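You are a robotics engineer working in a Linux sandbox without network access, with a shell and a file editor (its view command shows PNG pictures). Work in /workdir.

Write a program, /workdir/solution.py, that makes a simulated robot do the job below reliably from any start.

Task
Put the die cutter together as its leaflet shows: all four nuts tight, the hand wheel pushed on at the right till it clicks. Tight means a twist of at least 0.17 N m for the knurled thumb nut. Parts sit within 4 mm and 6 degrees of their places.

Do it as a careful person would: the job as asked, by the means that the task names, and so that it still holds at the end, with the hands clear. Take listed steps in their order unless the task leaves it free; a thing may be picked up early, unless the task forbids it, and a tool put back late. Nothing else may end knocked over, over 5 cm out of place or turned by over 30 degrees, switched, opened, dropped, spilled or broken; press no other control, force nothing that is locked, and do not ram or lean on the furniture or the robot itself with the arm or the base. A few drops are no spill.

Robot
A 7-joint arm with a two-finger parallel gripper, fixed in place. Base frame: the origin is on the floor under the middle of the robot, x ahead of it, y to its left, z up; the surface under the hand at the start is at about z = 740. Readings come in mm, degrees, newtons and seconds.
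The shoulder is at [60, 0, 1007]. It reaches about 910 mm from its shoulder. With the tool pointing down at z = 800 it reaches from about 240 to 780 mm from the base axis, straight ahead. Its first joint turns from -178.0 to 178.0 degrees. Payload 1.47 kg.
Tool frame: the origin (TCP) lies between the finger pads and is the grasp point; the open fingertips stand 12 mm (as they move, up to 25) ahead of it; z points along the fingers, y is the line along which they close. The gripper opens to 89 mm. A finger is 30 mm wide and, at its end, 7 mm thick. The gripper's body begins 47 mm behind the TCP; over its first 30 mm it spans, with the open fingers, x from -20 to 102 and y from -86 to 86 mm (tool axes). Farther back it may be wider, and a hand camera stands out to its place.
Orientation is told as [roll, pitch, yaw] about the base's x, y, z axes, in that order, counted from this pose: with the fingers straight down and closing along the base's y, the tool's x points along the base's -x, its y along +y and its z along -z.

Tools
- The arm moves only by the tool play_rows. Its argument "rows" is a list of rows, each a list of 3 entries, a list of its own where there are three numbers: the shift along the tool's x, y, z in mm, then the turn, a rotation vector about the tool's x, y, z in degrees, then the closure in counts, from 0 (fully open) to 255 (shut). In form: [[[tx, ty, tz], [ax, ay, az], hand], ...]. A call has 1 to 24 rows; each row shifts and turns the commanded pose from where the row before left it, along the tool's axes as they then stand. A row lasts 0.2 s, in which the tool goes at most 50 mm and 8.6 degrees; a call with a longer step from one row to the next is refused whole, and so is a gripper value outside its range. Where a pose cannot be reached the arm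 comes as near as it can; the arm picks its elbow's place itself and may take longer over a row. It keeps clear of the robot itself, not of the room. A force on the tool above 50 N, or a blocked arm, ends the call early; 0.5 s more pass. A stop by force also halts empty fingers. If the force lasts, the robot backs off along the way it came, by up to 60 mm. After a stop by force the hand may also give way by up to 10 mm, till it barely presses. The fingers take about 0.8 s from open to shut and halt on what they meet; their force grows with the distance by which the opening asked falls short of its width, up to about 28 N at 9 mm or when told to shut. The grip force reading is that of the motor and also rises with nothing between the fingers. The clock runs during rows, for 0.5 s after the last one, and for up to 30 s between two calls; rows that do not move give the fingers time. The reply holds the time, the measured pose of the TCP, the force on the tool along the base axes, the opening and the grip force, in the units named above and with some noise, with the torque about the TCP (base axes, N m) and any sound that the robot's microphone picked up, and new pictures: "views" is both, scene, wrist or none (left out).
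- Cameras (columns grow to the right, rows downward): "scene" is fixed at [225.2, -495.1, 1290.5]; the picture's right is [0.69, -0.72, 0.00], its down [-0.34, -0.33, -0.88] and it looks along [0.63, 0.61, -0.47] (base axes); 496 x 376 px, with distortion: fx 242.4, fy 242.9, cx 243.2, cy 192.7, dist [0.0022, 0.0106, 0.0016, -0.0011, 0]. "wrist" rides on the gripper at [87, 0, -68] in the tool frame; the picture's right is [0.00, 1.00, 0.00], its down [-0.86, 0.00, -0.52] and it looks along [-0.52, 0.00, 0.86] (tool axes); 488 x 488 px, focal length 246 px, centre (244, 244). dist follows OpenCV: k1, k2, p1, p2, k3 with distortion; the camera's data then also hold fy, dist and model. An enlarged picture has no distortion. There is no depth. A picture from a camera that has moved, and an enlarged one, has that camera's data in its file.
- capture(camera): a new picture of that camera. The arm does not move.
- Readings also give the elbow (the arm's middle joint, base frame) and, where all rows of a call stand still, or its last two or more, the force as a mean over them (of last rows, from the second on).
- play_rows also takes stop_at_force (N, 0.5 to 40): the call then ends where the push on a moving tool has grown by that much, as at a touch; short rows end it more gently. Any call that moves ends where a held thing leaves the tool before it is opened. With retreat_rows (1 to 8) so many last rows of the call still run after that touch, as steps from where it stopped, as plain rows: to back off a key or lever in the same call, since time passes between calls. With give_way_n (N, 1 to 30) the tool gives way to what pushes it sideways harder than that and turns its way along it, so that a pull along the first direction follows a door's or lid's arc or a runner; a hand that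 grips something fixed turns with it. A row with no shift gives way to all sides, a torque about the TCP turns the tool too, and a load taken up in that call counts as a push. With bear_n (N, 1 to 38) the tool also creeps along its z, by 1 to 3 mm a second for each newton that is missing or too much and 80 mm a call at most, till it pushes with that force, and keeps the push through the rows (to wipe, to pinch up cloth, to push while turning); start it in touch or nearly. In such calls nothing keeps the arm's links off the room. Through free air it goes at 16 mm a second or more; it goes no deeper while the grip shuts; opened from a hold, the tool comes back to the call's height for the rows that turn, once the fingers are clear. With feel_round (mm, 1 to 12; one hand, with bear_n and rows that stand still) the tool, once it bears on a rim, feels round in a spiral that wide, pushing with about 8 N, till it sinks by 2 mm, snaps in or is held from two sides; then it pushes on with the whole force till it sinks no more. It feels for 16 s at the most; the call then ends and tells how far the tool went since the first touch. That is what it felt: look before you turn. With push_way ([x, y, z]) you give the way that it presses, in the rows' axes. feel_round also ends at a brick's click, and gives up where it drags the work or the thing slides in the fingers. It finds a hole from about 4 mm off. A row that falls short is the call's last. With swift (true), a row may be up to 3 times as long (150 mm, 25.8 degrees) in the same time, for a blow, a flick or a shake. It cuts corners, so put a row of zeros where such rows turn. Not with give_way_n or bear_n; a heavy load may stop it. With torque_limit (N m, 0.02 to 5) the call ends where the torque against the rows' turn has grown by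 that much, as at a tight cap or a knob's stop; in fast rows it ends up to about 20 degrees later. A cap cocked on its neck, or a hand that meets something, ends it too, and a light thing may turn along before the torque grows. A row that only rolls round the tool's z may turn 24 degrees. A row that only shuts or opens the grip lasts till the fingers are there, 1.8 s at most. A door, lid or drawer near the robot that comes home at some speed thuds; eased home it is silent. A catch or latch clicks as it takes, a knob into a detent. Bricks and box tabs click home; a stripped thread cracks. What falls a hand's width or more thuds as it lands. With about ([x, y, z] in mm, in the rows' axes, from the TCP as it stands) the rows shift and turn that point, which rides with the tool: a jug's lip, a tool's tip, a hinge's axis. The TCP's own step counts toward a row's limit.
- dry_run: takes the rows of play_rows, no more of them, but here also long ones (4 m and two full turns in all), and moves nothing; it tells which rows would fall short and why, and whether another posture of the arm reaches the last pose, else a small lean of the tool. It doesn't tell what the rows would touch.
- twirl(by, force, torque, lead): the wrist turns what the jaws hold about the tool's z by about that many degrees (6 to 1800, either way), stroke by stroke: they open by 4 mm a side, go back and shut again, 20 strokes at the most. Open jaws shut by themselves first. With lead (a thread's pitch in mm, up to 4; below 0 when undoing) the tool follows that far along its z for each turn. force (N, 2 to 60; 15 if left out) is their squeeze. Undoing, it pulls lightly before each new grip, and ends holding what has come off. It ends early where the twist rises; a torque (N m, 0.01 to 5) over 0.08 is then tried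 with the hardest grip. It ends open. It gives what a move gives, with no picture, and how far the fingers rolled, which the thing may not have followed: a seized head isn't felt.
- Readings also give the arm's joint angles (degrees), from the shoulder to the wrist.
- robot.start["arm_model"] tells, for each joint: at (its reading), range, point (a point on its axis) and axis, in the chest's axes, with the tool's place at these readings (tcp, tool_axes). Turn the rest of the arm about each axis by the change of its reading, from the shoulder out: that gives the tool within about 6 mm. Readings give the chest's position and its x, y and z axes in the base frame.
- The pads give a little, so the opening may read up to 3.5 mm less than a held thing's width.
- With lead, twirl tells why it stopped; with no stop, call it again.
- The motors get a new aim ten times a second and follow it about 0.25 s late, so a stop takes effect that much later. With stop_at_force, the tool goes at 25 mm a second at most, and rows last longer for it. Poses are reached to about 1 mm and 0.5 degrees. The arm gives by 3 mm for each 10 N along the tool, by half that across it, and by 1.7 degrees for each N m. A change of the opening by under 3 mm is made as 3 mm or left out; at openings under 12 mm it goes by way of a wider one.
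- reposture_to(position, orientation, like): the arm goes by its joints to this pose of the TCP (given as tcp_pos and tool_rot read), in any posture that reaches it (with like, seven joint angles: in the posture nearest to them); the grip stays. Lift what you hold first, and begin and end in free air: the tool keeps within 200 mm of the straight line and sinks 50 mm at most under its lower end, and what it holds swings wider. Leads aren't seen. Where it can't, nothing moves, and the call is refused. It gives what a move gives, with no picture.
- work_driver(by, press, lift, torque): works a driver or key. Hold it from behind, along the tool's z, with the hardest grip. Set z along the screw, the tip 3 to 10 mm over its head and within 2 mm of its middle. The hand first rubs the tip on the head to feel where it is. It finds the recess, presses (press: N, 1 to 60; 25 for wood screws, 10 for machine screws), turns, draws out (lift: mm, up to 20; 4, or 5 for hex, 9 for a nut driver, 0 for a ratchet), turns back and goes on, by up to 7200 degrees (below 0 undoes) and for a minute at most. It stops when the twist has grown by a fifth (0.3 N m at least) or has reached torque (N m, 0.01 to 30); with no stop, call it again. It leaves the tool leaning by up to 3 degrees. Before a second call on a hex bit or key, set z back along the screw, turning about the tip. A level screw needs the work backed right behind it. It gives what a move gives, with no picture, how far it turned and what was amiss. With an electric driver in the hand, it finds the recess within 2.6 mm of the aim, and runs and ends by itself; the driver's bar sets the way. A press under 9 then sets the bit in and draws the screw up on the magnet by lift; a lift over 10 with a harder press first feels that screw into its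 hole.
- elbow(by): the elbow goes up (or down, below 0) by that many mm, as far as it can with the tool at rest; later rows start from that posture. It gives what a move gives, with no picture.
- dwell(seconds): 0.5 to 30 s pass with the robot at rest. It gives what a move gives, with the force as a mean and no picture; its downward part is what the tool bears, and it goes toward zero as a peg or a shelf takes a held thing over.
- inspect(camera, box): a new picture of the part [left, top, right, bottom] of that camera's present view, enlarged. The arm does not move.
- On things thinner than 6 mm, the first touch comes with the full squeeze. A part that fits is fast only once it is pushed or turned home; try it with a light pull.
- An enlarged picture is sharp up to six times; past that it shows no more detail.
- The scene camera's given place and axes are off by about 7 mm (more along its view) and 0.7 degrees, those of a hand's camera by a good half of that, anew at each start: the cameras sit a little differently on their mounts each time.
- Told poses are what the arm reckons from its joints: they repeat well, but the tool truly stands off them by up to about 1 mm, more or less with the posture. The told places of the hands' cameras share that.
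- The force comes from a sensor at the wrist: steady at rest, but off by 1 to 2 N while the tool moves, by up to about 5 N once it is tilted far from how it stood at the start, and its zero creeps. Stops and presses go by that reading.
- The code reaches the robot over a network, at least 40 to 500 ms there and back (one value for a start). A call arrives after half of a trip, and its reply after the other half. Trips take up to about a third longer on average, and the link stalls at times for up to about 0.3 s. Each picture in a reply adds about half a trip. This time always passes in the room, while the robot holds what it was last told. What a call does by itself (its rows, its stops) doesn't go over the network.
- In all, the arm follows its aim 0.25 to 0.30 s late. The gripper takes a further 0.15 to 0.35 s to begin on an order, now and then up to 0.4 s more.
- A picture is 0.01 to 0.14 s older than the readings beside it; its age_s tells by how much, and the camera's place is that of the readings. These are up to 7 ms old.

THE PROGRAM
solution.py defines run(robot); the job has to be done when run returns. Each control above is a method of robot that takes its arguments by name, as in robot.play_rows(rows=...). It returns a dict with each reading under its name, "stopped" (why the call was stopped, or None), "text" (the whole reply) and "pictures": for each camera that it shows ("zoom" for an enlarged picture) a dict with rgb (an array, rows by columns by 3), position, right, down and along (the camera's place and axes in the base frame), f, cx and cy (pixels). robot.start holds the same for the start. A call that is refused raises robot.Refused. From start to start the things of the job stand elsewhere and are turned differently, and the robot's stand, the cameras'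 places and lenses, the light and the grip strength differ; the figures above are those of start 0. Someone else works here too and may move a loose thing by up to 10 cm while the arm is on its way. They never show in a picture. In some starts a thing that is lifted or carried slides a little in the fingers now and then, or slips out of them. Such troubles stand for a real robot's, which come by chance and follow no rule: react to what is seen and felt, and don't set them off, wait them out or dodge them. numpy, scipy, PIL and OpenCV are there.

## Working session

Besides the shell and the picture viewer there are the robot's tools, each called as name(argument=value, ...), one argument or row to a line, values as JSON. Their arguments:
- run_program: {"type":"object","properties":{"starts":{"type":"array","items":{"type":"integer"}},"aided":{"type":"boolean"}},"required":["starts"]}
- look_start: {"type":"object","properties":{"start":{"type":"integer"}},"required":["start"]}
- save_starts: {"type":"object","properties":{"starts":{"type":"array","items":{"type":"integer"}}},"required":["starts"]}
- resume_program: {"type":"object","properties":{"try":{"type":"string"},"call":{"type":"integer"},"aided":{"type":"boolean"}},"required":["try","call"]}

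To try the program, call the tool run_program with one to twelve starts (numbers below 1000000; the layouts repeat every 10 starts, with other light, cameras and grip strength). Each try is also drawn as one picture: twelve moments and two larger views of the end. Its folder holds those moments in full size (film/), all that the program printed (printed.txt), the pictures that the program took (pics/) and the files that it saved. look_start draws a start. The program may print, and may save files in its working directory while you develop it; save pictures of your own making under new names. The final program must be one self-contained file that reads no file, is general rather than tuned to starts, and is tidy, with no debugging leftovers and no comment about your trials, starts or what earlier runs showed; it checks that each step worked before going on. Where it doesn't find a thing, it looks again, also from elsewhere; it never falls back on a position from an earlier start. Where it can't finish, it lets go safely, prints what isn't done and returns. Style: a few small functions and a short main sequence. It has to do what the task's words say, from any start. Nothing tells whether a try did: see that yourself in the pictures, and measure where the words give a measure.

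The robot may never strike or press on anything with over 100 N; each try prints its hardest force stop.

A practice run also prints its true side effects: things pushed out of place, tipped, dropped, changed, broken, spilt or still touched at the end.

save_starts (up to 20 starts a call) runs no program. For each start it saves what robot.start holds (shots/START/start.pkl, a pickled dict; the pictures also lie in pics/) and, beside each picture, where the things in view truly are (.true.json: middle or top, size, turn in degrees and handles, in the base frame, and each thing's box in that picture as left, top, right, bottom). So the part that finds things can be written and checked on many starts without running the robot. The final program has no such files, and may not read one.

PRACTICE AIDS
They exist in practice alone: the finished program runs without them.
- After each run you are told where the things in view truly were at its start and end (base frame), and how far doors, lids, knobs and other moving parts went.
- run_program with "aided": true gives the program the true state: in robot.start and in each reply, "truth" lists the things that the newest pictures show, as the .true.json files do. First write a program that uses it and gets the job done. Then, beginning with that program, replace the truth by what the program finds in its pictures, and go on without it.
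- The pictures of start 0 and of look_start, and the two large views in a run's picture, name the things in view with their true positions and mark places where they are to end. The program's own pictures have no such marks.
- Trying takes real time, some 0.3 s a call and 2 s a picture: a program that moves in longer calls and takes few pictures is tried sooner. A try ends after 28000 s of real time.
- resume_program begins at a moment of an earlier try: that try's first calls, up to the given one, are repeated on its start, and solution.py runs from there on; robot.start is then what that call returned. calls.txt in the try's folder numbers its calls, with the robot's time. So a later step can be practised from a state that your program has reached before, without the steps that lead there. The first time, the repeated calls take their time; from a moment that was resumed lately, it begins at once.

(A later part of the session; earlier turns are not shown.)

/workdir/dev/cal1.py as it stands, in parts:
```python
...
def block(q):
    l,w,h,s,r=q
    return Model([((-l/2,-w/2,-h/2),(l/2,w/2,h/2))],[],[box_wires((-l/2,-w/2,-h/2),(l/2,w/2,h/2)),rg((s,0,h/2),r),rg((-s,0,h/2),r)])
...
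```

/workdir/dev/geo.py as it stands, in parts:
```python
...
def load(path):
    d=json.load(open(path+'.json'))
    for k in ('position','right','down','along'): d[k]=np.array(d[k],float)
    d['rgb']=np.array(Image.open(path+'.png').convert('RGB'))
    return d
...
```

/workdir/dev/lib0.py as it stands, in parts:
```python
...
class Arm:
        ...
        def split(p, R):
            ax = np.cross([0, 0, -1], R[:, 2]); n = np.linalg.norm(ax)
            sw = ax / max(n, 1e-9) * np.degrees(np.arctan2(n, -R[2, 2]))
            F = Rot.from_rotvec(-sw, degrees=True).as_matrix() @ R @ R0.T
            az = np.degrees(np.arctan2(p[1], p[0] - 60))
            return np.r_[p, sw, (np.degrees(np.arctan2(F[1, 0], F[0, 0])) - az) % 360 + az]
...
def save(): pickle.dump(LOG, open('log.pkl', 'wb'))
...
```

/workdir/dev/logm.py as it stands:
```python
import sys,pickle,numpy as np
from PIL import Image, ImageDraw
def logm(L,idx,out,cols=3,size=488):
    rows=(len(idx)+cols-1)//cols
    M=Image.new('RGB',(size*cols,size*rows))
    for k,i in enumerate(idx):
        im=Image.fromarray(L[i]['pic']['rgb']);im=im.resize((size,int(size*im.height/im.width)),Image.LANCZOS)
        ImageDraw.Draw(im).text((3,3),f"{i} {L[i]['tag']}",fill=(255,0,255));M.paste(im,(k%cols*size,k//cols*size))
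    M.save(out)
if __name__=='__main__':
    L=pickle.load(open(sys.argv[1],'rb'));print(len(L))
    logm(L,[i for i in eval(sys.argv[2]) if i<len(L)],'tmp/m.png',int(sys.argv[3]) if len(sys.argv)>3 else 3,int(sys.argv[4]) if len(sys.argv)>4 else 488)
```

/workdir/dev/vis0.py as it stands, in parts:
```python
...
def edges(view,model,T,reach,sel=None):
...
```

View /workdir/tmp/m.png

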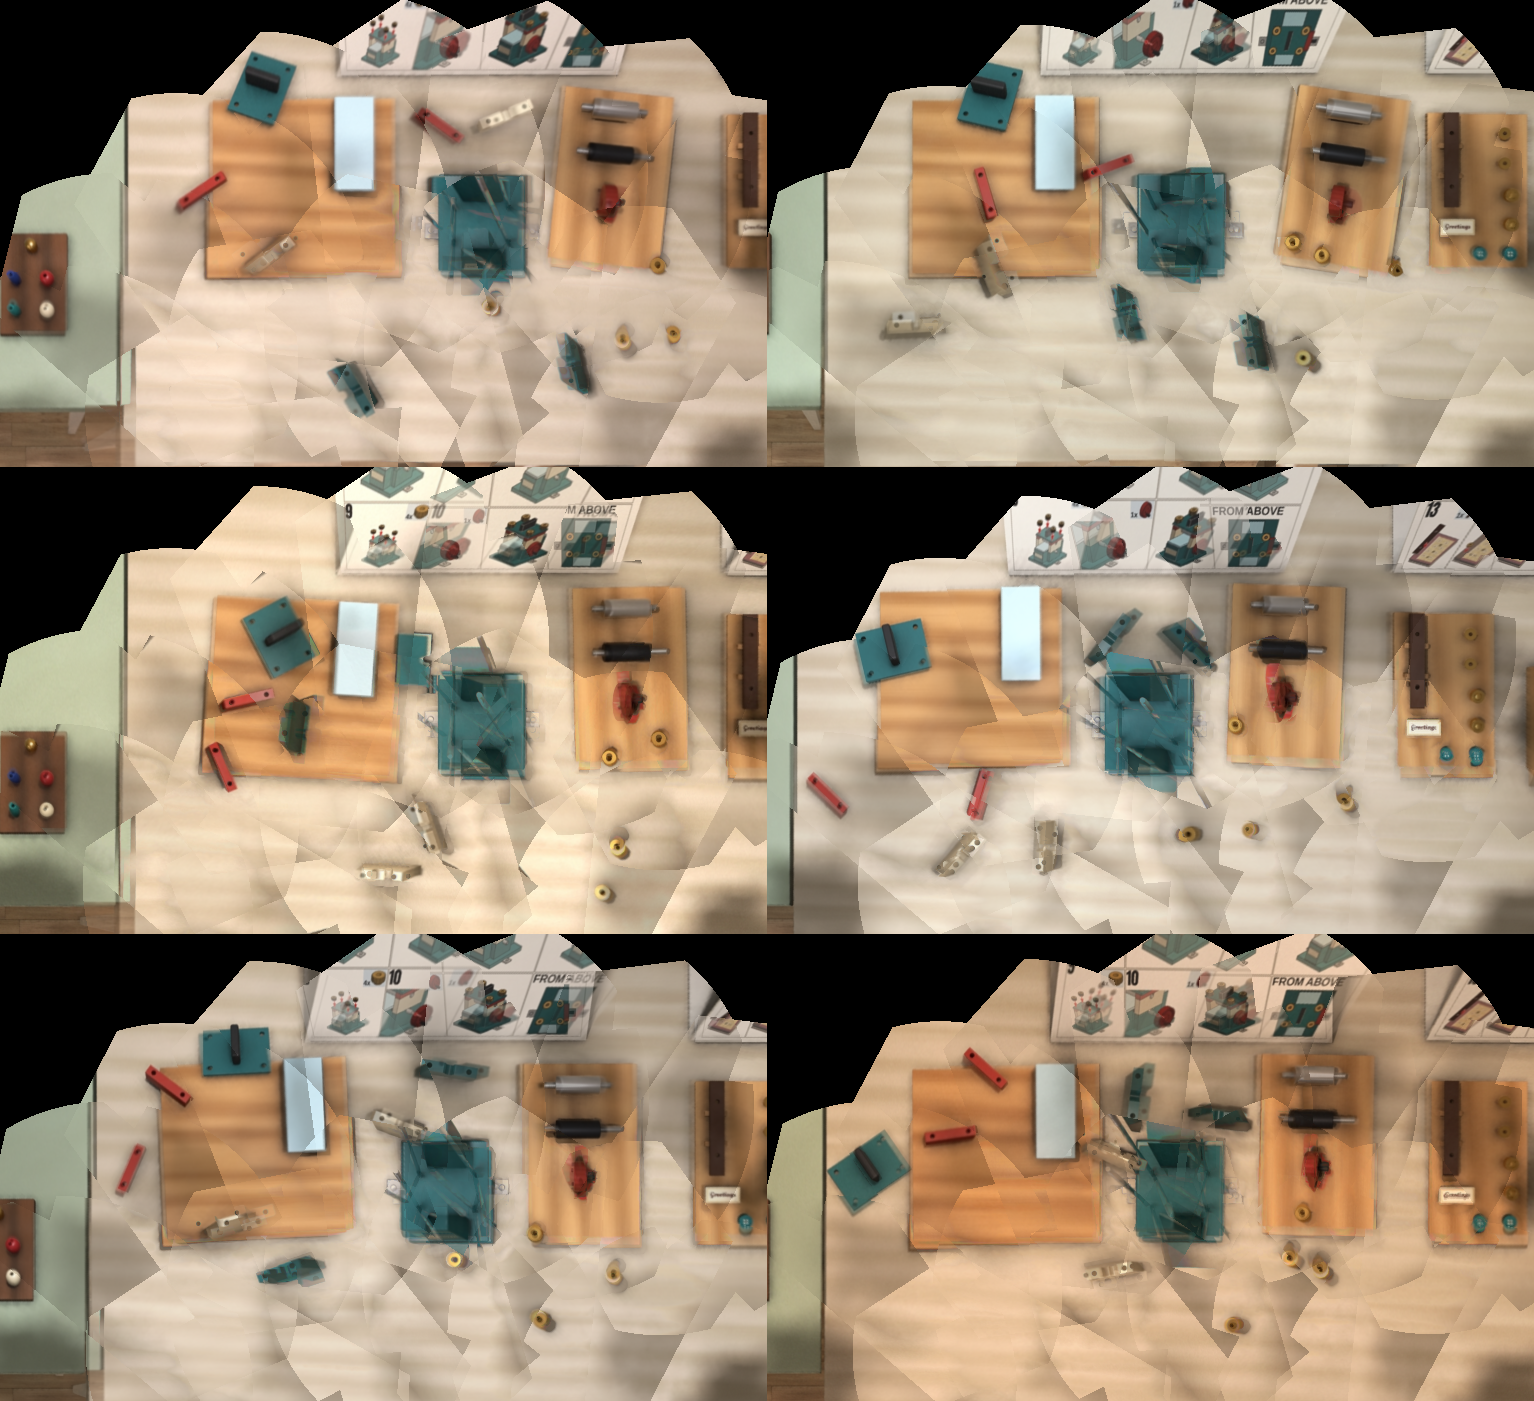

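```bash
cd /workdir && python dev/logm.py runs/005_start0/log.pkl "[9,10,11,12,14,15,16,17,18,19,21,22]" 4 420
```

```text
32
```

View /workdir/tmp/m.png

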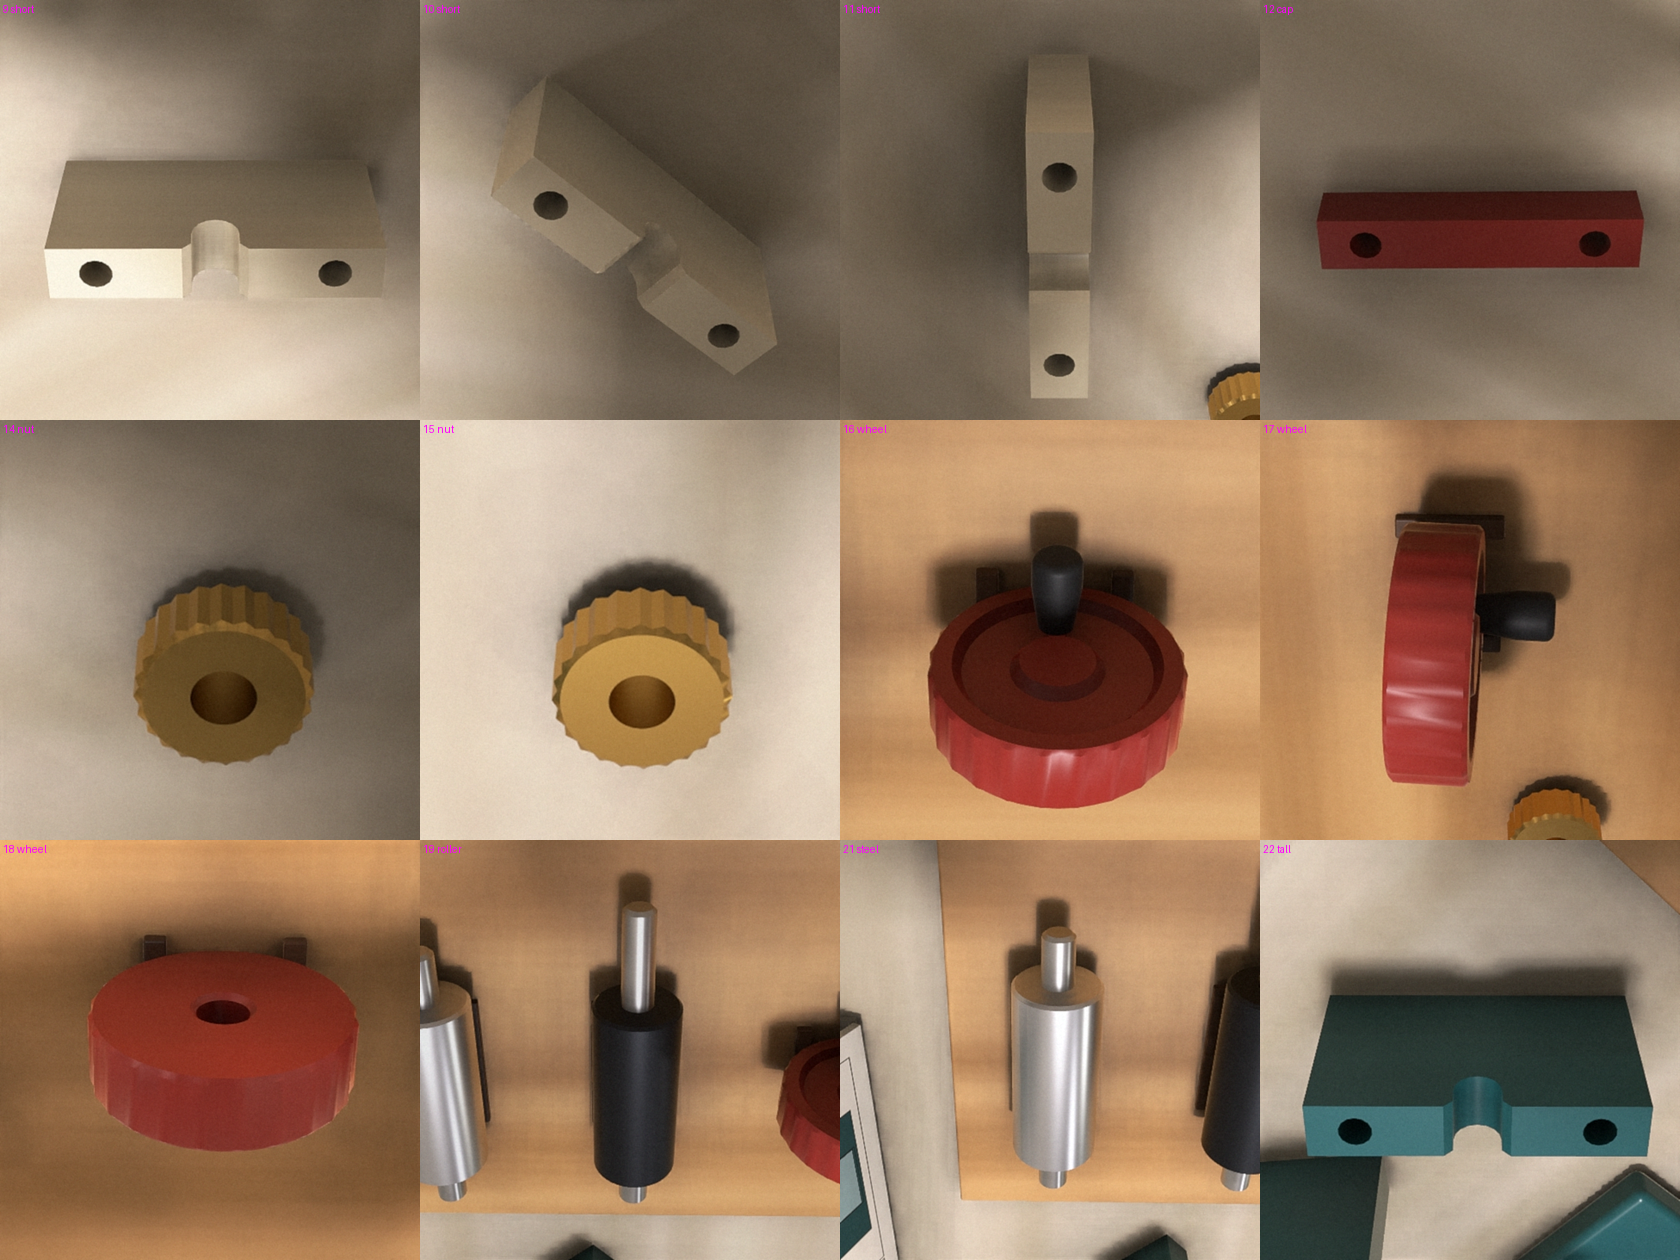

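```bash
mkdir -p /workdir/src && cd /workdir && cat > src/a_geometry.py <<'E'
"""Puts the die cutter together as its leaflet shows.

Parts are found by matching wire models to the wrist camera's pictures. Poses are
4x4 matrices in the robot's base frame; lengths are in mm and angles in degrees.
"""
from functools import lru_cache
from itertools import product

import cv2
import numpy as np
from numpy.linalg import inv, norm
from scipy import ndimage
from scipy.spatial.transform import Rotation

TABLE = 740.0
BOARD = 748.0
UP = np.array([0.0, 0.0, 1.0])
SIGNS = (1, -1)


class Trouble(Exception):
    """A step did not work."""


# ------------------------------------------------------------------ geometry

def frame(position=(0, 0, 0), axes=np.eye(3)):
    pose = np.eye(4)
    pose[:3, :3], pose[:3, 3] = axes, position
    return pose


def shift(x=0, y=0, z=0):
    return frame((x, y, z))


def turn(axes, degrees):
    return frame(axes=Rotation.from_euler(axes, degrees, degrees=True).as_matrix())


def nudge(change):
    """The pose for a shift and a rotation vector."""
    return frame(change[:3], Rotation.from_rotvec(change[3:], degrees=True).as_matrix())


def difference(a, b):
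    """The shift and the rotation vector that lead from pose a to pose b, in a's axes."""
    step = inv(a) @ b
    return np.r_[step[:3, 3], Rotation.from_matrix(step[:3, :3]).as_rotvec(degrees=True)]


def apply(pose, points):
    return points @ pose[:3, :3].T + pose[:3, 3]


def unit(vectors):
    return vectors / np.maximum(norm(vectors, axis=-1, keepdims=True), 1e-9)


def angle(a, b):
    return np.degrees(np.arccos(np.clip(unit(a) @ unit(b), -1, 1)))


def swing(a, b):
    """The shortest rotation that takes direction a to direction b, as a vector."""
    return unit(np.cross(a, b)) * angle(a, b)


def spaced(low, high, step):
    return np.linspace(low, high, int(np.ceil((high - low) / step)) + 1)


def grid(*ticks):
    return np.stack(np.meshgrid(*ticks, indexing="ij"), -1).astype(float)


def line(a, b):
    """Rows of (point, direction) along a straight edge."""
    a, b = np.array(a, float), np.array(b, float)
    count = max(1, int(norm(b - a) / 2.5))
    share = (np.arange(count)[:, None] + 0.5) / count
    return np.hstack([a + (b - a) * share, np.tile(unit(b - a), (count, 1))])


def ring(centre, radius, axis=2):
    """Rows of (point, direction) along a round edge."""
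    t = np.linspace(0, 2 * np.pi, 12 + int(2 * radius), endpoint=False)[:, None]
    u, v = np.eye(3)[(axis + 1) % 3], np.eye(3)[(axis + 2) % 3]
    return np.hstack([centre + radius * (np.cos(t) * u + np.sin(t) * v), np.cos(t) * v - np.sin(t) * u])


def box(x, y, z):
    """Lowest and highest corner, from a range or a half width along each axis."""
    return np.array([sorted(r) if np.ndim(r) else (-r, r) for r in (x, y, z)], float).T


def box_edges(corners):
    points = np.array(list(product(*corners.T)))
    return np.vstack([line(points[i], points[i + k]) for i in range(8) for k in (1, 2, 4) if not i & k])


class Shape:
    """A body made of boxes and of rods (centre, radius, axis, length), with its sharp edges."""

    def __init__(self, boxes=(), rods=(), edges=()):
        self.boxes = boxes
        self.rods = [(np.array(centre, float), *rest) for centre, *rest in rods]
        self.edges = np.vstack([np.zeros((0, 6)), *edges])

    @lru_cache
    def skin(self, step=4.0):
        """Points all over the surface."""
        points = []
        for low, high in self.boxes:
            cells = grid(*[spaced(a, b, step) for a, b in zip(low, high)]).reshape(-1, 3)
            points.append(cells[((cells == low) | (cells == high)).any(1)])
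        for centre, radius, axis, length in self.rods:
            along = np.eye(3)[axis]
            points += [ring(centre + s * along, radius, axis)[:, :3] for s in spaced(-length / 2, length / 2, step)]
            points += [ring(centre + s * along * length / 2, r, axis)[:, :3]
                       for s in SIGNS for r in np.arange(radius - step, 0, -step)]
        return np.vstack(points)

    def distance(self, points):
        """How far each point lies outside the body (below 0: inside)."""
        excess = [np.abs(points - (low + high) / 2) - (high - low) / 2 for low, high in self.boxes]
        for centre, radius, axis, length in self.rods:
            local = points - centre
            excess.append(np.column_stack([norm(np.delete(local, axis, 1), axis=1) - radius,
                                           np.abs(local[:, axis]) - length / 2]))
        return np.min([norm(np.maximum(e, 0), axis=1) + np.minimum(e.max(1), 0) for e in excess], 0)

    def hides(self, points, eye, grow):
        """Which points the body, grown by that much, hides from the eye."""
        ray = eye - points + 1e-9
        hidden = np.zeros(len(points), bool)
        for low, high in self.boxes:
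            a, b = (low - grow - points) / ray, (high + grow - points) / ray
            hidden |= np.maximum(np.minimum(a, b).max(1), 0) < np.minimum(np.maximum(a, b).min(1), 1)
        for centre, radius, axis, length in self.rods:
            start, way = np.delete(points - centre, axis, 1), np.delete(ray, axis, 1)
            square, dot = (way * way).sum(1), (start * way).sum(1)
            root = np.sqrt(np.maximum(dot * dot - square * ((start * start).sum(1) - (radius + grow) ** 2), 0))
            a, b = [(centre[axis] + s * (length / 2 + grow) - points[:, axis]) / ray[:, axis] for s in SIGNS]
            enter = np.maximum((-dot - root) / square, np.minimum(a, b))
            leave = np.minimum((-dot + root) / square, np.maximum(a, b))
            hidden |= np.maximum(enter, 0) < np.minimum(leave, 1)
        return hidden

    def outline(self, eye):
        """The edges and contours that show from the eye, as rows of (point, direction)."""
        rows = [self.edges]
        for centre, radius, axis, length in self.rods:
            along = np.eye(3)[axis]
            out = (eye - centre) * (1 - along)
            cos = radius / max(norm(out), radius)
            for s in SIGNS:
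                side = centre + radius * (cos * unit(out) + s * np.sqrt(1 - cos * cos) * np.cross(along, unit(out)))
                rows.append(line(side - along * length / 2, side + along * length / 2))
        rows = np.vstack(rows)
        return rows[~self.hides(rows[:, :3], eye, -0.2)]

E
cat > src/b_models.py <<'E'

# ------------------------------------------------------------------ the hand and the parts

def fingertip(width):
    """How far the fingertips stand ahead of the TCP at this opening."""
    return np.sqrt(55 ** 2 - (width / 2 - 9) ** 2) - 30


@lru_cache
def hand_shape(width):
    h, tip = width / 2, fingertip(width)
    fingers = [box(x, (s * inner, s * outer), (tip - back, tip - front)) for s in SIGNS
               for x, inner, outer, front, back in ((15, h, h + 7, 0, 44), (10, h, h + 14, 5, 44),
                                                    (10, h, h + 18, 25, 44), (18, h, h + 26, 44, 56))]
    body = [box(20, 61 + h * 0.57, (-90, tip - 56)), box(26, 54, (-62, -47)), box(38, 54, (-250, -62)),
            box((38, 110), 15, (-105, -74)), box((75, 110), 15, (-105, -60)), box((-60, -35), 30, (-115, -75))]
    return Shape(fingers + body)


def base_shape():
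    slabs = [box(74.5, 64.6, (0, 10.8))] + [box((s * 38.5, s * 71.3), 29.4, (0, 66.2)) for s in SIGNS]
    rims = [edges[edges[:, 2] == slab[1, 2]] for slab, edges in zip(slabs, map(box_edges, slabs))]
    return Shape(slabs, [((x, y, 66), 2.85, 2, 110) for x, y in STUDS],
                 rims + [ring((x, y, STUD_TOP), 2.0) for x, y in STUDS])


def bar_shape(height, notch=0.0):
    """A cap or, with a notch for a shaft, a bearing block."""
    top = height / 2
    rim = box_edges(box(38, 7, top))
    holes = [ring((x, 0, z), 3.65) for x in (27, -27) for z in (top, -top)]
    if not notch:
        return Shape([box(38, 7, top)], edges=[rim, *holes])
    arcs = np.vstack([ring((0, y, top - notch + 5.2), 5.2, 1) for y in (7, -7)])
    lips = [line((x, 7, top), (x, -7, top)) for x in (7, -7)]
    boxes = [box(38, 7, (-top, top - notch))] + [box((s * 6, s * 38), 7, top) for s in SIGNS]
    return Shape(boxes, edges=[rim[(np.abs(rim[:, 0]) > 7) | (rim[:, 2] < top)], *holes, *lips,
                               arcs[arcs[:, 2] < top - notch + 6]])


def roller_shape(right, left):
    ends = [ring((0, y, 0), r, 1) for y, r in ((31.8, 13.5), (-31.8, 13.5), (left, 4.2), (-right, 4.2))]
    return Shape(rods=[((0, 0, 0), 14, 1, 63.6), ((0, (left - right) / 2, 0), 4.7, 1, left + right)], edges=ends)


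def plate_shape():
    return Shape([box(70, 29, 3)], edges=[box_edges(box(70, 29, 3))])


def bridge_shape():
    deck, handle = box(38, 52, (-13.5, -8.5)), box(25, 6, (-8.5, 13.5))
    holes = [ring((x, y, z), 3.65) for x, y in STUDS for z in (-13.5, -8.5)]
    return Shape([deck, handle], edges=[box_edges(deck), box_edges(handle), *holes])


def nut_shape():
    rims = [ring((0, 0, z), r) for z, r in ((7, 4.3), (7, 10.6), (-2, 11), (-7, 7), (-7, 4.3))]
    return Shape(rods=[((0, 0, 2.5), 11, 2, 9), ((0, 0, -4), 7, 2, 6)], edges=rims)


def wheel_shape():
    rims = [ring((0, y, 0), r, 1) for y, r in ((7.7, 26.5), (7.7, 5.4), (-7.7, 26.5), (-7.7, 22.3))]
    return Shape(rods=[((0, 0, 0), 27, 1, 15.4)], edges=rims)


STUDS = list(product((27, -27), (41, -41)))
STUD_TOP = 123.2
BASE = base_shape()

E
cat > src/c_vision.py <<'E'

# ------------------------------------------------------------------ seeing

CAMERA = frame((86.7, 0, -67.55)) @ turn("y", -31.16) @ turn("z", 90)


class View:
    """A picture of the wrist camera, with the hand that stands in it."""

    def __init__(self, picture, width, mount):
        axes = Rotation.from_matrix(np.column_stack([picture[k] for k in ("right", "down", "along")]))
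        self.told = frame(picture["position"], axes.as_matrix())
        self.camera = self.told @ mount
        self.focal, self.centre = picture["f"], np.array([picture["cx"], picture["cy"]]) - 0.5
        self.image = cv2.GaussianBlur(picture["rgb"].astype(np.float32), (0, 0), 0.8)
        self.hand = hand_shape(round(width)), self.told @ inv(CAMERA)

    @property
    def eye(self):
        return self.camera[:3, 3]

    def project(self, points):
        local = (points - self.eye) @ self.camera[:3, :3]
        return self.centre + self.focal * local[..., :2] / np.maximum(local[..., 2:], 1)

    def colours(self, points):
        """The colours at a two-dimensional array of points."""
        return cv2.remap(self.image, self.project(points).astype(np.float32), None, cv2.INTER_LINEAR,
                         borderMode=cv2.BORDER_REPLICATE)

    def shows(self, points, others=()):
        """Which points are in the picture and behind neither the hand nor the other things."""
        pixels = self.project(points)
        shown = ((pixels > 3) & (pixels < np.array(self.image.shape[1::-1]) - 4)).all(1)
        for shape, pose in (Shape(self.hand[0].boxes[:8]), self.hand[1]), *others:
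            back = inv(pose)
            shown[shown] = ~shape.hides(apply(back, points[shown]), apply(back, self.eye), 0.7)
        return shown


def find_edges(view, shape, pose, reach, others):
    """For points of a shape's outline: their normals, the offset to the edge seen, its clearness."""
    rows = shape.outline(apply(inv(pose), view.eye))
    points, ways = apply(pose, rows[:, :3]), rows[:, 3:] @ pose[:3, :3].T
    normals = np.cross(ways, unit(points - view.eye))
    keep = view.shows(points, others) & (norm(normals, axis=1) > 0.2)
    points, ways, normals = points[keep], ways[keep], unit(normals[keep])
    if not len(points):
        return points, normals, np.zeros(0), np.zeros(0)
    step = 0.7 * norm(points.mean(0) - view.eye) / view.focal
    offsets = np.arange(-int(reach / step) - 3, int(reach / step) + 4) * step
    across = points[:, None] + normals[:, None] * offsets[:, None]
    profile = np.mean([view.colours(across + ways[:, None] * k * step) for k in (-3, -1.5, 0, 1.5, 3)], 0)
    slope = norm(profile[:, 2:] - profile[:, :-2], axis=2) / (profile[:, 1:-1].mean(2) + 40)
    before, middle, after = slope[:, :-2], slope[:, 1:-1], slope[:, 2:]
    merit = ((middle >= before) & (middle > after)) * np.sqrt(middle) * np.exp(-(offsets[2:-2] / reach) ** 2)
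    best = np.arange(len(points)), merit.argmax(1)
    a, b, c = before[best], middle[best], after[best]
    offset = offsets[2:-2][best[1]] + step * np.clip((a - c) / np.minimum(2 * (a - 2 * b + c), -1e-9), -0.5, 0.5)
    return points, normals, offset, np.clip((b - 0.02) / 0.05, 0, 1) * (merit[best] > 0)


def pull(pose, points, normals):
    """How far the points move along their normals for a small nudge of the pose."""
    return np.hstack([normals @ pose[:3, :3], np.radians(np.cross(points - pose[:3, 3], normals)) @ pose[:3, :3]])


def fit(views, shape, guess, spread, reaches=(4, 3, 2, 1.5, 1, 1), others=()):
    """The pose whose outline lies best on the edges seen; spread tells how far off the guess may be."""
    pose, firmness = guess, 1 / np.square(spread)
    for reach in reaches:
        points, normals, offset, clearness = map(np.concatenate, zip(*[
            find_edges(view, shape, pose, reach, others) for view in views]))
        slopes = pull(pose, points, normals)
        weighted = slopes.T * clearness / (1 + (2.5 * offset / reach) ** 2)
        pose = pose @ nudge(np.linalg.solve(weighted @ slopes + np.diag(firmness),
                                            weighted @ offset + firmness * difference(pose, guess)))
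    return pose


def support(views, shape, pose, others=()):
    """The share of the outline that lies on an edge."""
    hits = []
    for view in views:
        _, _, offset, clearness = find_edges(view, shape, pose, 1.5, others)
        slack = 0.4 + 0.5 * norm(pose[:3, 3] - view.eye) / view.focal
        hits.append(clearness * (np.abs(offset) < slack))
    hits = np.concatenate(hits)
    return hits.sum() / (len(hits) + 10)


def calibrate(views, base):
    """The base's pose and the camera's true place on its mount, from views of the base."""
    mount = np.eye(4)
    firmness = np.diag([0, 0, 1e6, 1e6, 1e6, 0, 0.05, 0.05, 0.05, 1, 1, 1])
    for reach in (12, 12, 10, 10, 8, 8, 6, 5, 4, 3, 3, 2, 2, 1.5, 1.5, 1, 1):
        normal, push = firmness.copy(), np.zeros(12)
        for view in views:
            points, normals, offset, clearness = find_edges(view, BASE, base, reach, ())
            slopes = np.hstack([pull(base, points, normals), -pull(view.camera, points, normals)])
            weighted = slopes.T * clearness / (1 + (2.5 * offset / reach) ** 2)
            normal, push = normal + weighted @ slopes, push + weighted @ offset
        change = np.linalg.solve(normal, push)
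        base, mount = base @ nudge(change[:6]), mount @ nudge(change[6:])
        for view in views:
            view.camera = view.told @ mount
    return base, mount

E
cat > dev/common.py <<'E'
import sys,pickle,glob,json,os,time
from PIL import Image, ImageDraw
for f in sorted(glob.glob('/workdir/src/*.py')): exec(compile(open(f).read(),f,'exec'))
np.set_printoptions(precision=2,suppress=True,linewidth=170)
def draw(view,items,scale=1.5,col=(255,0,255)):
    im=cv2.resize(view.image.astype(np.uint8),None,fx=scale,fy=scale,interpolation=cv2.INTER_CUBIC)
    for k,(shape,T) in enumerate(items):
        P=apply(T,shape.outline(apply(inv(T),view.eye))[:,:3]);P=P[view.shows(P,items[:k]+items[k+1:])]
        for u in (view.project(P)+.5)*scale-.5: cv2.circle(im,(int(u[0]*16),int(u[1]*16)),14,col,-1,cv2.LINE_AA,4)
    return im
def sheet(ims,cols,path='/workdir/tmp/m.png'):
    ims=list(ims)
    while len(ims)%cols: ims.append(ims[0]*0)
    Image.fromarray(np.vstack([np.hstack(ims[i:i+cols]) for i in range(0,len(ims),cols)])).save(path)
def truth(s):
    seen={}
    for f in glob.glob(f'/workdir/shots/{s%10}/pics/*.true.json')+glob.glob(f'/workdir/shots/{s%10+10}/pics/*.true.json'):
        for t in json.load(open(f))['things']:
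            if 'centre' in t and not any(k[0]==t['name'] and norm(np.subtract(k[1],t['centre']))<15 for k in seen): seen[(t['name'],tuple(t['centre']))]=t
    return list(seen.values())
B0={0:(565,31),1:(609,-20),2:(609,76),3:(609,80),4:(565,-68),5:(565,-20),6:(561,132),7:(609,-20),8:(565,32),9:(565,84)}
STARTS=[0,1,2,3,4,5,6,7,8,9,11,17]
E
cat > dev/t1.py <<'E'
exec(open('/workdir/dev/common.py').read())
print(CAMERA)
out={}
for s in STARTS:
    L=pickle.load(open(f'runs/008_start{s}/log.pkl','rb'))
    V=[View(l['pic'],89,np.eye(4)) for l in L[:20]]
    t=time.time();b=shift(*B0[s%10],TABLE)
    b,m=calibrate([v for v in V if norm(v.eye-b[:3,3])<400],b)
    for v in V: v.camera=v.told@m
    print(s,difference(np.eye(4),b),difference(np.eye(4),m),round(support(V[14:],BASE,b),2),round(time.time()-t,1), 'bias',np.array([np.array(l['last']['tcp_pos'])-(v.told@inv(CAMERA))[:3,3] for l,v in zip(L,V)])[[8,14,16,18]].round(1).tolist())
    out[s]=(b,m)
pickle.dump(out,open('tmp/cal.pkl','wb'))
v=V[10];im=v.image.astype(np.uint8).copy()
uu=grid(np.arange(488),np.arange(488))[...,::-1].reshape(-1,2);P=apply(v.camera,np.c_[(uu-v.centre)/v.focal,np.ones(len(uu))]*300)
im[~v.shows(P).reshape(488,488),0]+=90
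sheet([cv2.resize(im,(732,732)),draw(V[16],[(BASE,b)])],2)
E
python dev/t1.py
```

```text
[[  0.    -0.86  -0.52  86.7 ]
 [  1.     0.     0.     0.  ]
 [  0.    -0.52   0.86 -67.55]
 [  0.     0.     0.     1.  ]]
0 [564.77  30.8  740.     0.    -0.     0.11] [-1.26 -5.34  7.34 -0.28 -0.22 -0.11] 0.91 2.8 bias [[0.7, 0.4, -0.3], [0.7, 0.3, 0.2], [1.1, 0.3, 0.1], [0.7, 0.0, -0.3]]
1 [614.07 -20.28 740.    -0.    -0.     0.06] [-6.09 -2.   -0.19 -0.33 -0.81  0.28] 0.86 2.7 bias [[0.6, 0.7, -0.2], [0.8, 0.6, -0.2], [0.6, 0.4, 0.1], [0.9, 0.5, 0.3]]
2 [614.64  80.75 740.     0.    -0.     0.01] [-0.66  2.18  6.31 -0.08  0.13 -0.25] 0.84 2.9 bias [[0.6, -0.6, -0.1], [0.7, -0.6, -0.2], [0.5, -0.7, -0.0], [0.1, -0.5, 0.0]]
3 [615.84  79.57 740.     0.    -0.    -0.02] [ 1.77  0.77 -0.5   0.08  0.21 -0.26] 0.89 2.8 bias [[-0.4, 0.9, -0.2], [-0.3, 0.8, -0.2], [-0.1, 0.6, -0.0], [-0.4, 0.9, -0.2]]
4 [565.35 -69.33 740.    -0.    -0.    -0.02] [-1.4   1.48  6.41  0.33 -0.04  0.13] 0.9 3.0 bias [[0.0, -0.6, 0.1], [-0.1, -0.6, -0.3], [0.1, -0.9, 0.0], [0.1, -0.7, -0.0]]
5 [564.18 -19.84 740.    -0.     0.    -0.08] [ 3.11  1.71 -9.53  0.08 -0.04 -0.22] 0.89 3.1 bias [[0.0, -0.7, 0.2], [0.2, -0.5, -0.2], [0.4, -1.1, -0.1], [0.1, -0.8, 0.2]]
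6 [565.16 130.36 740.    -0.    -0.    -0.11] [ 1.85 -3.82  3.38 -0.23 -0.04 -0.14] 0.89 2.9 bias [[-0.5, -0.5, -0.0], [-0.7, -0.4, 0.2], [-0.2, -0.5, -0.1], [-0.1, -0.8, 0.3]]
7 [615.75 -20.07 740.     0.    -0.    -0.  ] [ 0.36 -2.85  2.26  0.05 -0.18 -0.32] 0.9 2.9 bias [[-1.1, 0.3, -0.1], [-0.7, 0.1, -0.1], [-1.1, 0.1, 0.1], [-1.2, -0.4, 0.1]]
8 [564.02  30.09 740.     0.     0.     0.02] [-0.38 -2.22 -5.57 -0.31  0.5  -0.14] 0.9 3.4 bias [[0.7, 0.3, 0.1], [0.7, 0.7, 0.1], [0.6, 0.2, 0.1], [0.6, 0.3, 0.1]]
9 [564.9   81.23 740.     0.    -0.    -0.16] [ 0.92  0.82 -0.91 -0.02 -0.25 -0.08] 0.89 3.7 bias [[0.0, -0.8, 0.1], [0.1, -0.6, -0.2], [0.1, -0.9, 0.0], [0.2, -1.1, 0.2]]
11 [614.26 -20.82 740.    -0.     0.    -0.03] [ 6.47 -3.47 -0.44 -0.26 -0.06  0.19] 0.74 2.9 bias [[-0.2, -0.4, -0.1], [-0.1, -0.4, 0.1], [-0.1, -0.8, -0.3], [-0.6, -0.8, 0.2]]
17 [616.72 -20.11 740.    -0.    -0.    -0.05] [ 0.98  2.34 -0.06  0.07 -0.14 -0.57] 0.9 3.7 bias [[-0.7, -0.1, 0.1], [-0.8, -0.4, -0.1], [-0.7, 0.2, -0.2], [-0.5, -0.2, 0.0]]
```

View /workdir/tmp/m.png

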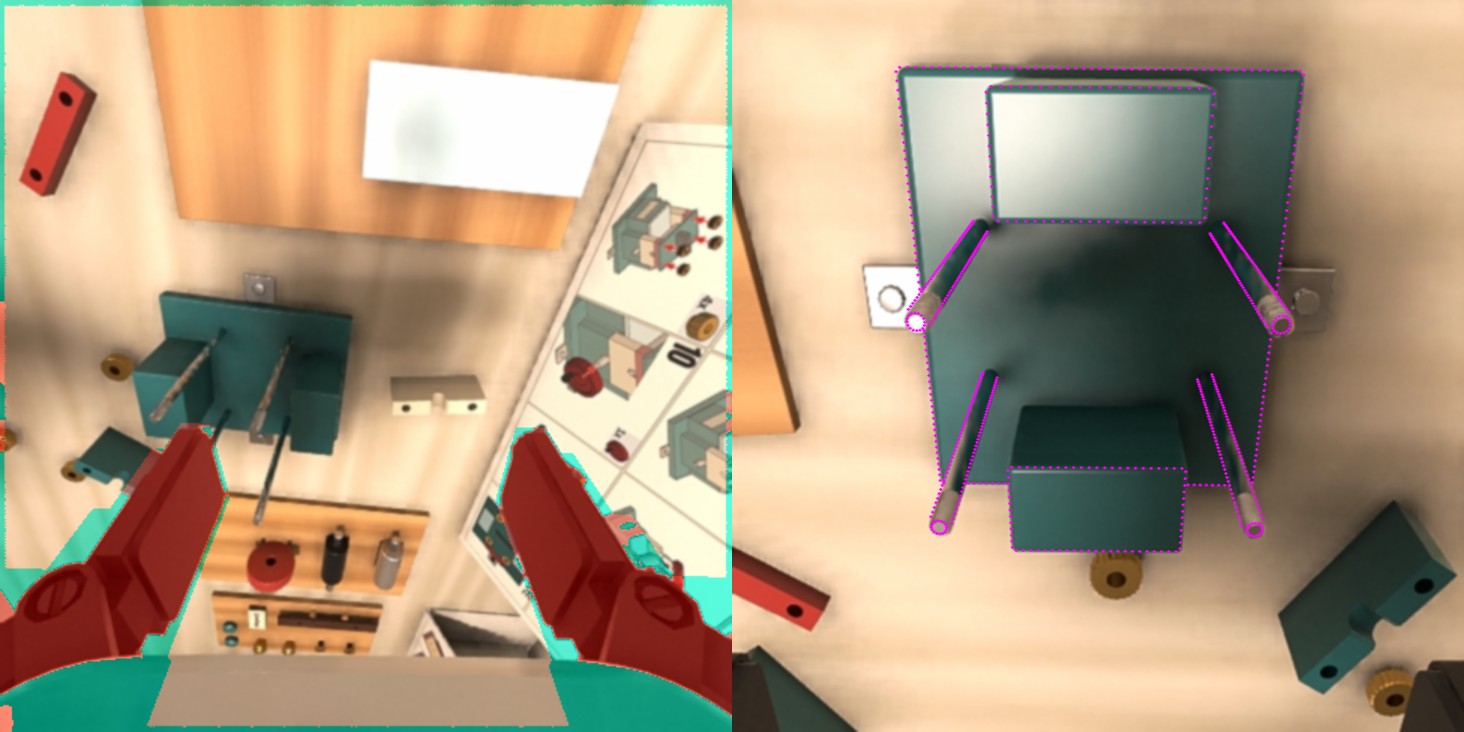

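```bash
cd /workdir && sed -i 's/box(26, 54, (-62, -47))/box(26, 54, (-62, -44.5))/' src/b_models.py && sed -i 's/boxes\[:8\]/boxes[:10]/' src/c_vision.py && cat > dev/t2.py <<'E'
exec(open('/workdir/dev/common.py').read())
import matplotlib
E
python -c "import matplotlib" ; cat > dev/t2.py <<'E'
exec(open('/workdir/dev/common.py').read())
cal=pickle.load(open('tmp/cal.pkl','rb'))
SH={'tall':bar_shape(46,10.5),'short':bar_shape(37,13.5),'bearing':bar_shape(12),'knurled':nut_shape(),'black':roller_shape(64.3,48.6),'steel':roller_shape(49,49),'cutting':plate_shape(),'top':bridge_shape(),'hand':wheel_shape()}
D={k:[] for k in list(SH)+['table','board']}
for s in STARTS:
    L=pickle.load(open(f'runs/008_start{s}/log.pkl','rb'));b,m=cal[s]
    V=[View(l['pic'],89,m) for l in L[:14]]
    P=grid(np.arange(300,440,6),np.arange(-200,400,6),[740]).reshape(-1,3)
    tab=np.vstack([v.colours(P[None])[0][v.shows(P)] for v in V]);ref=np.median(tab,0);print(s,ref,end=';')
    D['table'].append((tab[::5]+8)/(ref+8))
    P=apply(b,grid(np.arange(-50,100,6),np.arange(220,330,6),[8]).reshape(-1,3));D['board'].append((np.vstack([v.colours(P[None])[0][v.shows(P)] for v in V])+8)/(ref+8))
    for t in truth(s):
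        k=t['name'].split()[0]
        if k not in SH or t['tilt'] not in (0,90,86) or (k in('tall','short') and t['tilt']):continue
        T=frame(t['centre'])@turn('z',{'black':t['yaw'],'steel':t['yaw'],'hand':t['yaw']+73,'top':t['yaw']}.get(k,t['yaw']+90))
        if k=='black':T=T@shift(0,8,0)
        if k=='hand':T=T@shift(0,8,0)
        if k=='top':T=T@turn('z',90)
        P=SH[k].skin();P=apply(T,P*0.7) if k!='top' else apply(T,P[(P[:,2]<-8)&(np.abs(P[:,1])>25)]*[.8,.8,1])
        for v in V:
            if norm(v.eye-T[:3,3])<330: D[k].append((v.colours(P[None])[0][v.shows(P,[(BASE,b)])]+8)/(ref+8))
ims=[]
print()
for k,c in D.items():
    c=np.log(np.vstack(c));a,bb,l=c[:,0]-c[:,1],c[:,2]-c[:,1],c[:,1]
    print(k,len(c),'r-g',np.percentile(a,[5,25,50,75,95]),'b-g',np.percentile(bb,[5,25,50,75,95]),'g',np.percentile(l,[5,25,50,75,95]))
    H=np.histogram2d(bb,a,300,[[-1.2,.6],[-1.2,1.4]])[0][::-1];im=cv2.cvtColor((255*(H/H.max())**.3).astype(np.uint8),cv2.COLOR_GRAY2RGB)
    im[100,:,0]=200;im[:,138,0]=200;cv2.putText(im,k,(5,290),0,.6,(0,255,0));ims.append(im)
sheet(ims,4)
E
python dev/t2.py
```

```text
0 [207.45 189.75 168.63];1 [224.85 201.8  178.53];2 [243.4  221.79 193.53];3 [218.83 205.67 182.23];4 [237.1  210.73 182.5 ];5 [234.08 209.94 177.88];6 [218.99 204.83 184.9 ];7 [218.07 197.1  187.01];8 [216.14 198.37 176.36];9 [225.13 188.53 149.73];11 [203.75 184.41 164.71];17 [234.78 200.39 162.81];
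tall 59641 r-g [-0.67 -0.48 -0.34 -0.22 -0.12] b-g [-0.01  0.03  0.08  0.13  0.15] g [-1.56 -1.2  -0.93 -0.54 -0.13]
short 42128 r-g [-0.09 -0.02  0.02  0.05  0.12] b-g [-0.16 -0.09 -0.05 -0.01  0.06] g [-0.82 -0.51 -0.29  0.05  0.22]
bearing 9803 r-g [0.35 0.57 0.66 0.75 0.87] b-g [-0.13 -0.    0.02  0.05  0.09] g [-1.78 -1.26 -1.09 -0.83 -0.6 ]
knurled 30739 r-g [-0.1   0.02  0.16  0.2   0.31] b-g [-0.76 -0.51 -0.47 -0.34  0.04] g [-1.41 -0.78 -0.4  -0.02  0.23]
black 28768 r-g [-0.09 -0.07 -0.04 -0.01  0.06] b-g [0.   0.07 0.12 0.16 0.19] g [-2.09 -1.92 -1.7  -1.28 -0.72]
steel 23155 r-g [-0.08 -0.04 -0.01 -0.    0.07] b-g [-0.03  0.03  0.06  0.1   0.13] g [-0.98 -0.72 -0.56 -0.37  0.15]
cutting 25340 r-g [-0.2  -0.19 -0.18 -0.16 -0.11] b-g [0.1  0.13 0.15 0.16 0.18] g [-0.46 -0.06  0.13  0.19  0.23]
top 5273 r-g [-0.68 -0.63 -0.6  -0.48 -0.26] b-g [0.07 0.12 0.14 0.14 0.15] g [-1.16 -0.74 -0.62 -0.55 -0.49]
hand 21643 r-g [0.5  0.68 0.79 0.88 0.94] b-g [-0.26 -0.2  -0.05  0.01  0.08] g [-1.91 -1.49 -1.25 -1.04 -0.62]
table 33191 r-g [-0.07 -0.01  0.    0.01  0.04] b-g [-0.05 -0.02 -0.    0.01  0.03] g [-0.72 -0.19  0.    0.06  0.13]
board 39572 r-g [0.04 0.19 0.21 0.23 0.27] b-g [-0.34 -0.3  -0.28 -0.25 -0.06] g [-0.98 -0.4  -0.27 -0.18 -0.09]Traceback (most recent call last):
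  File "<string>", line 1, in <module>
    import matplotlib
ModuleNotFoundError: No module named 'matplotlib'
```

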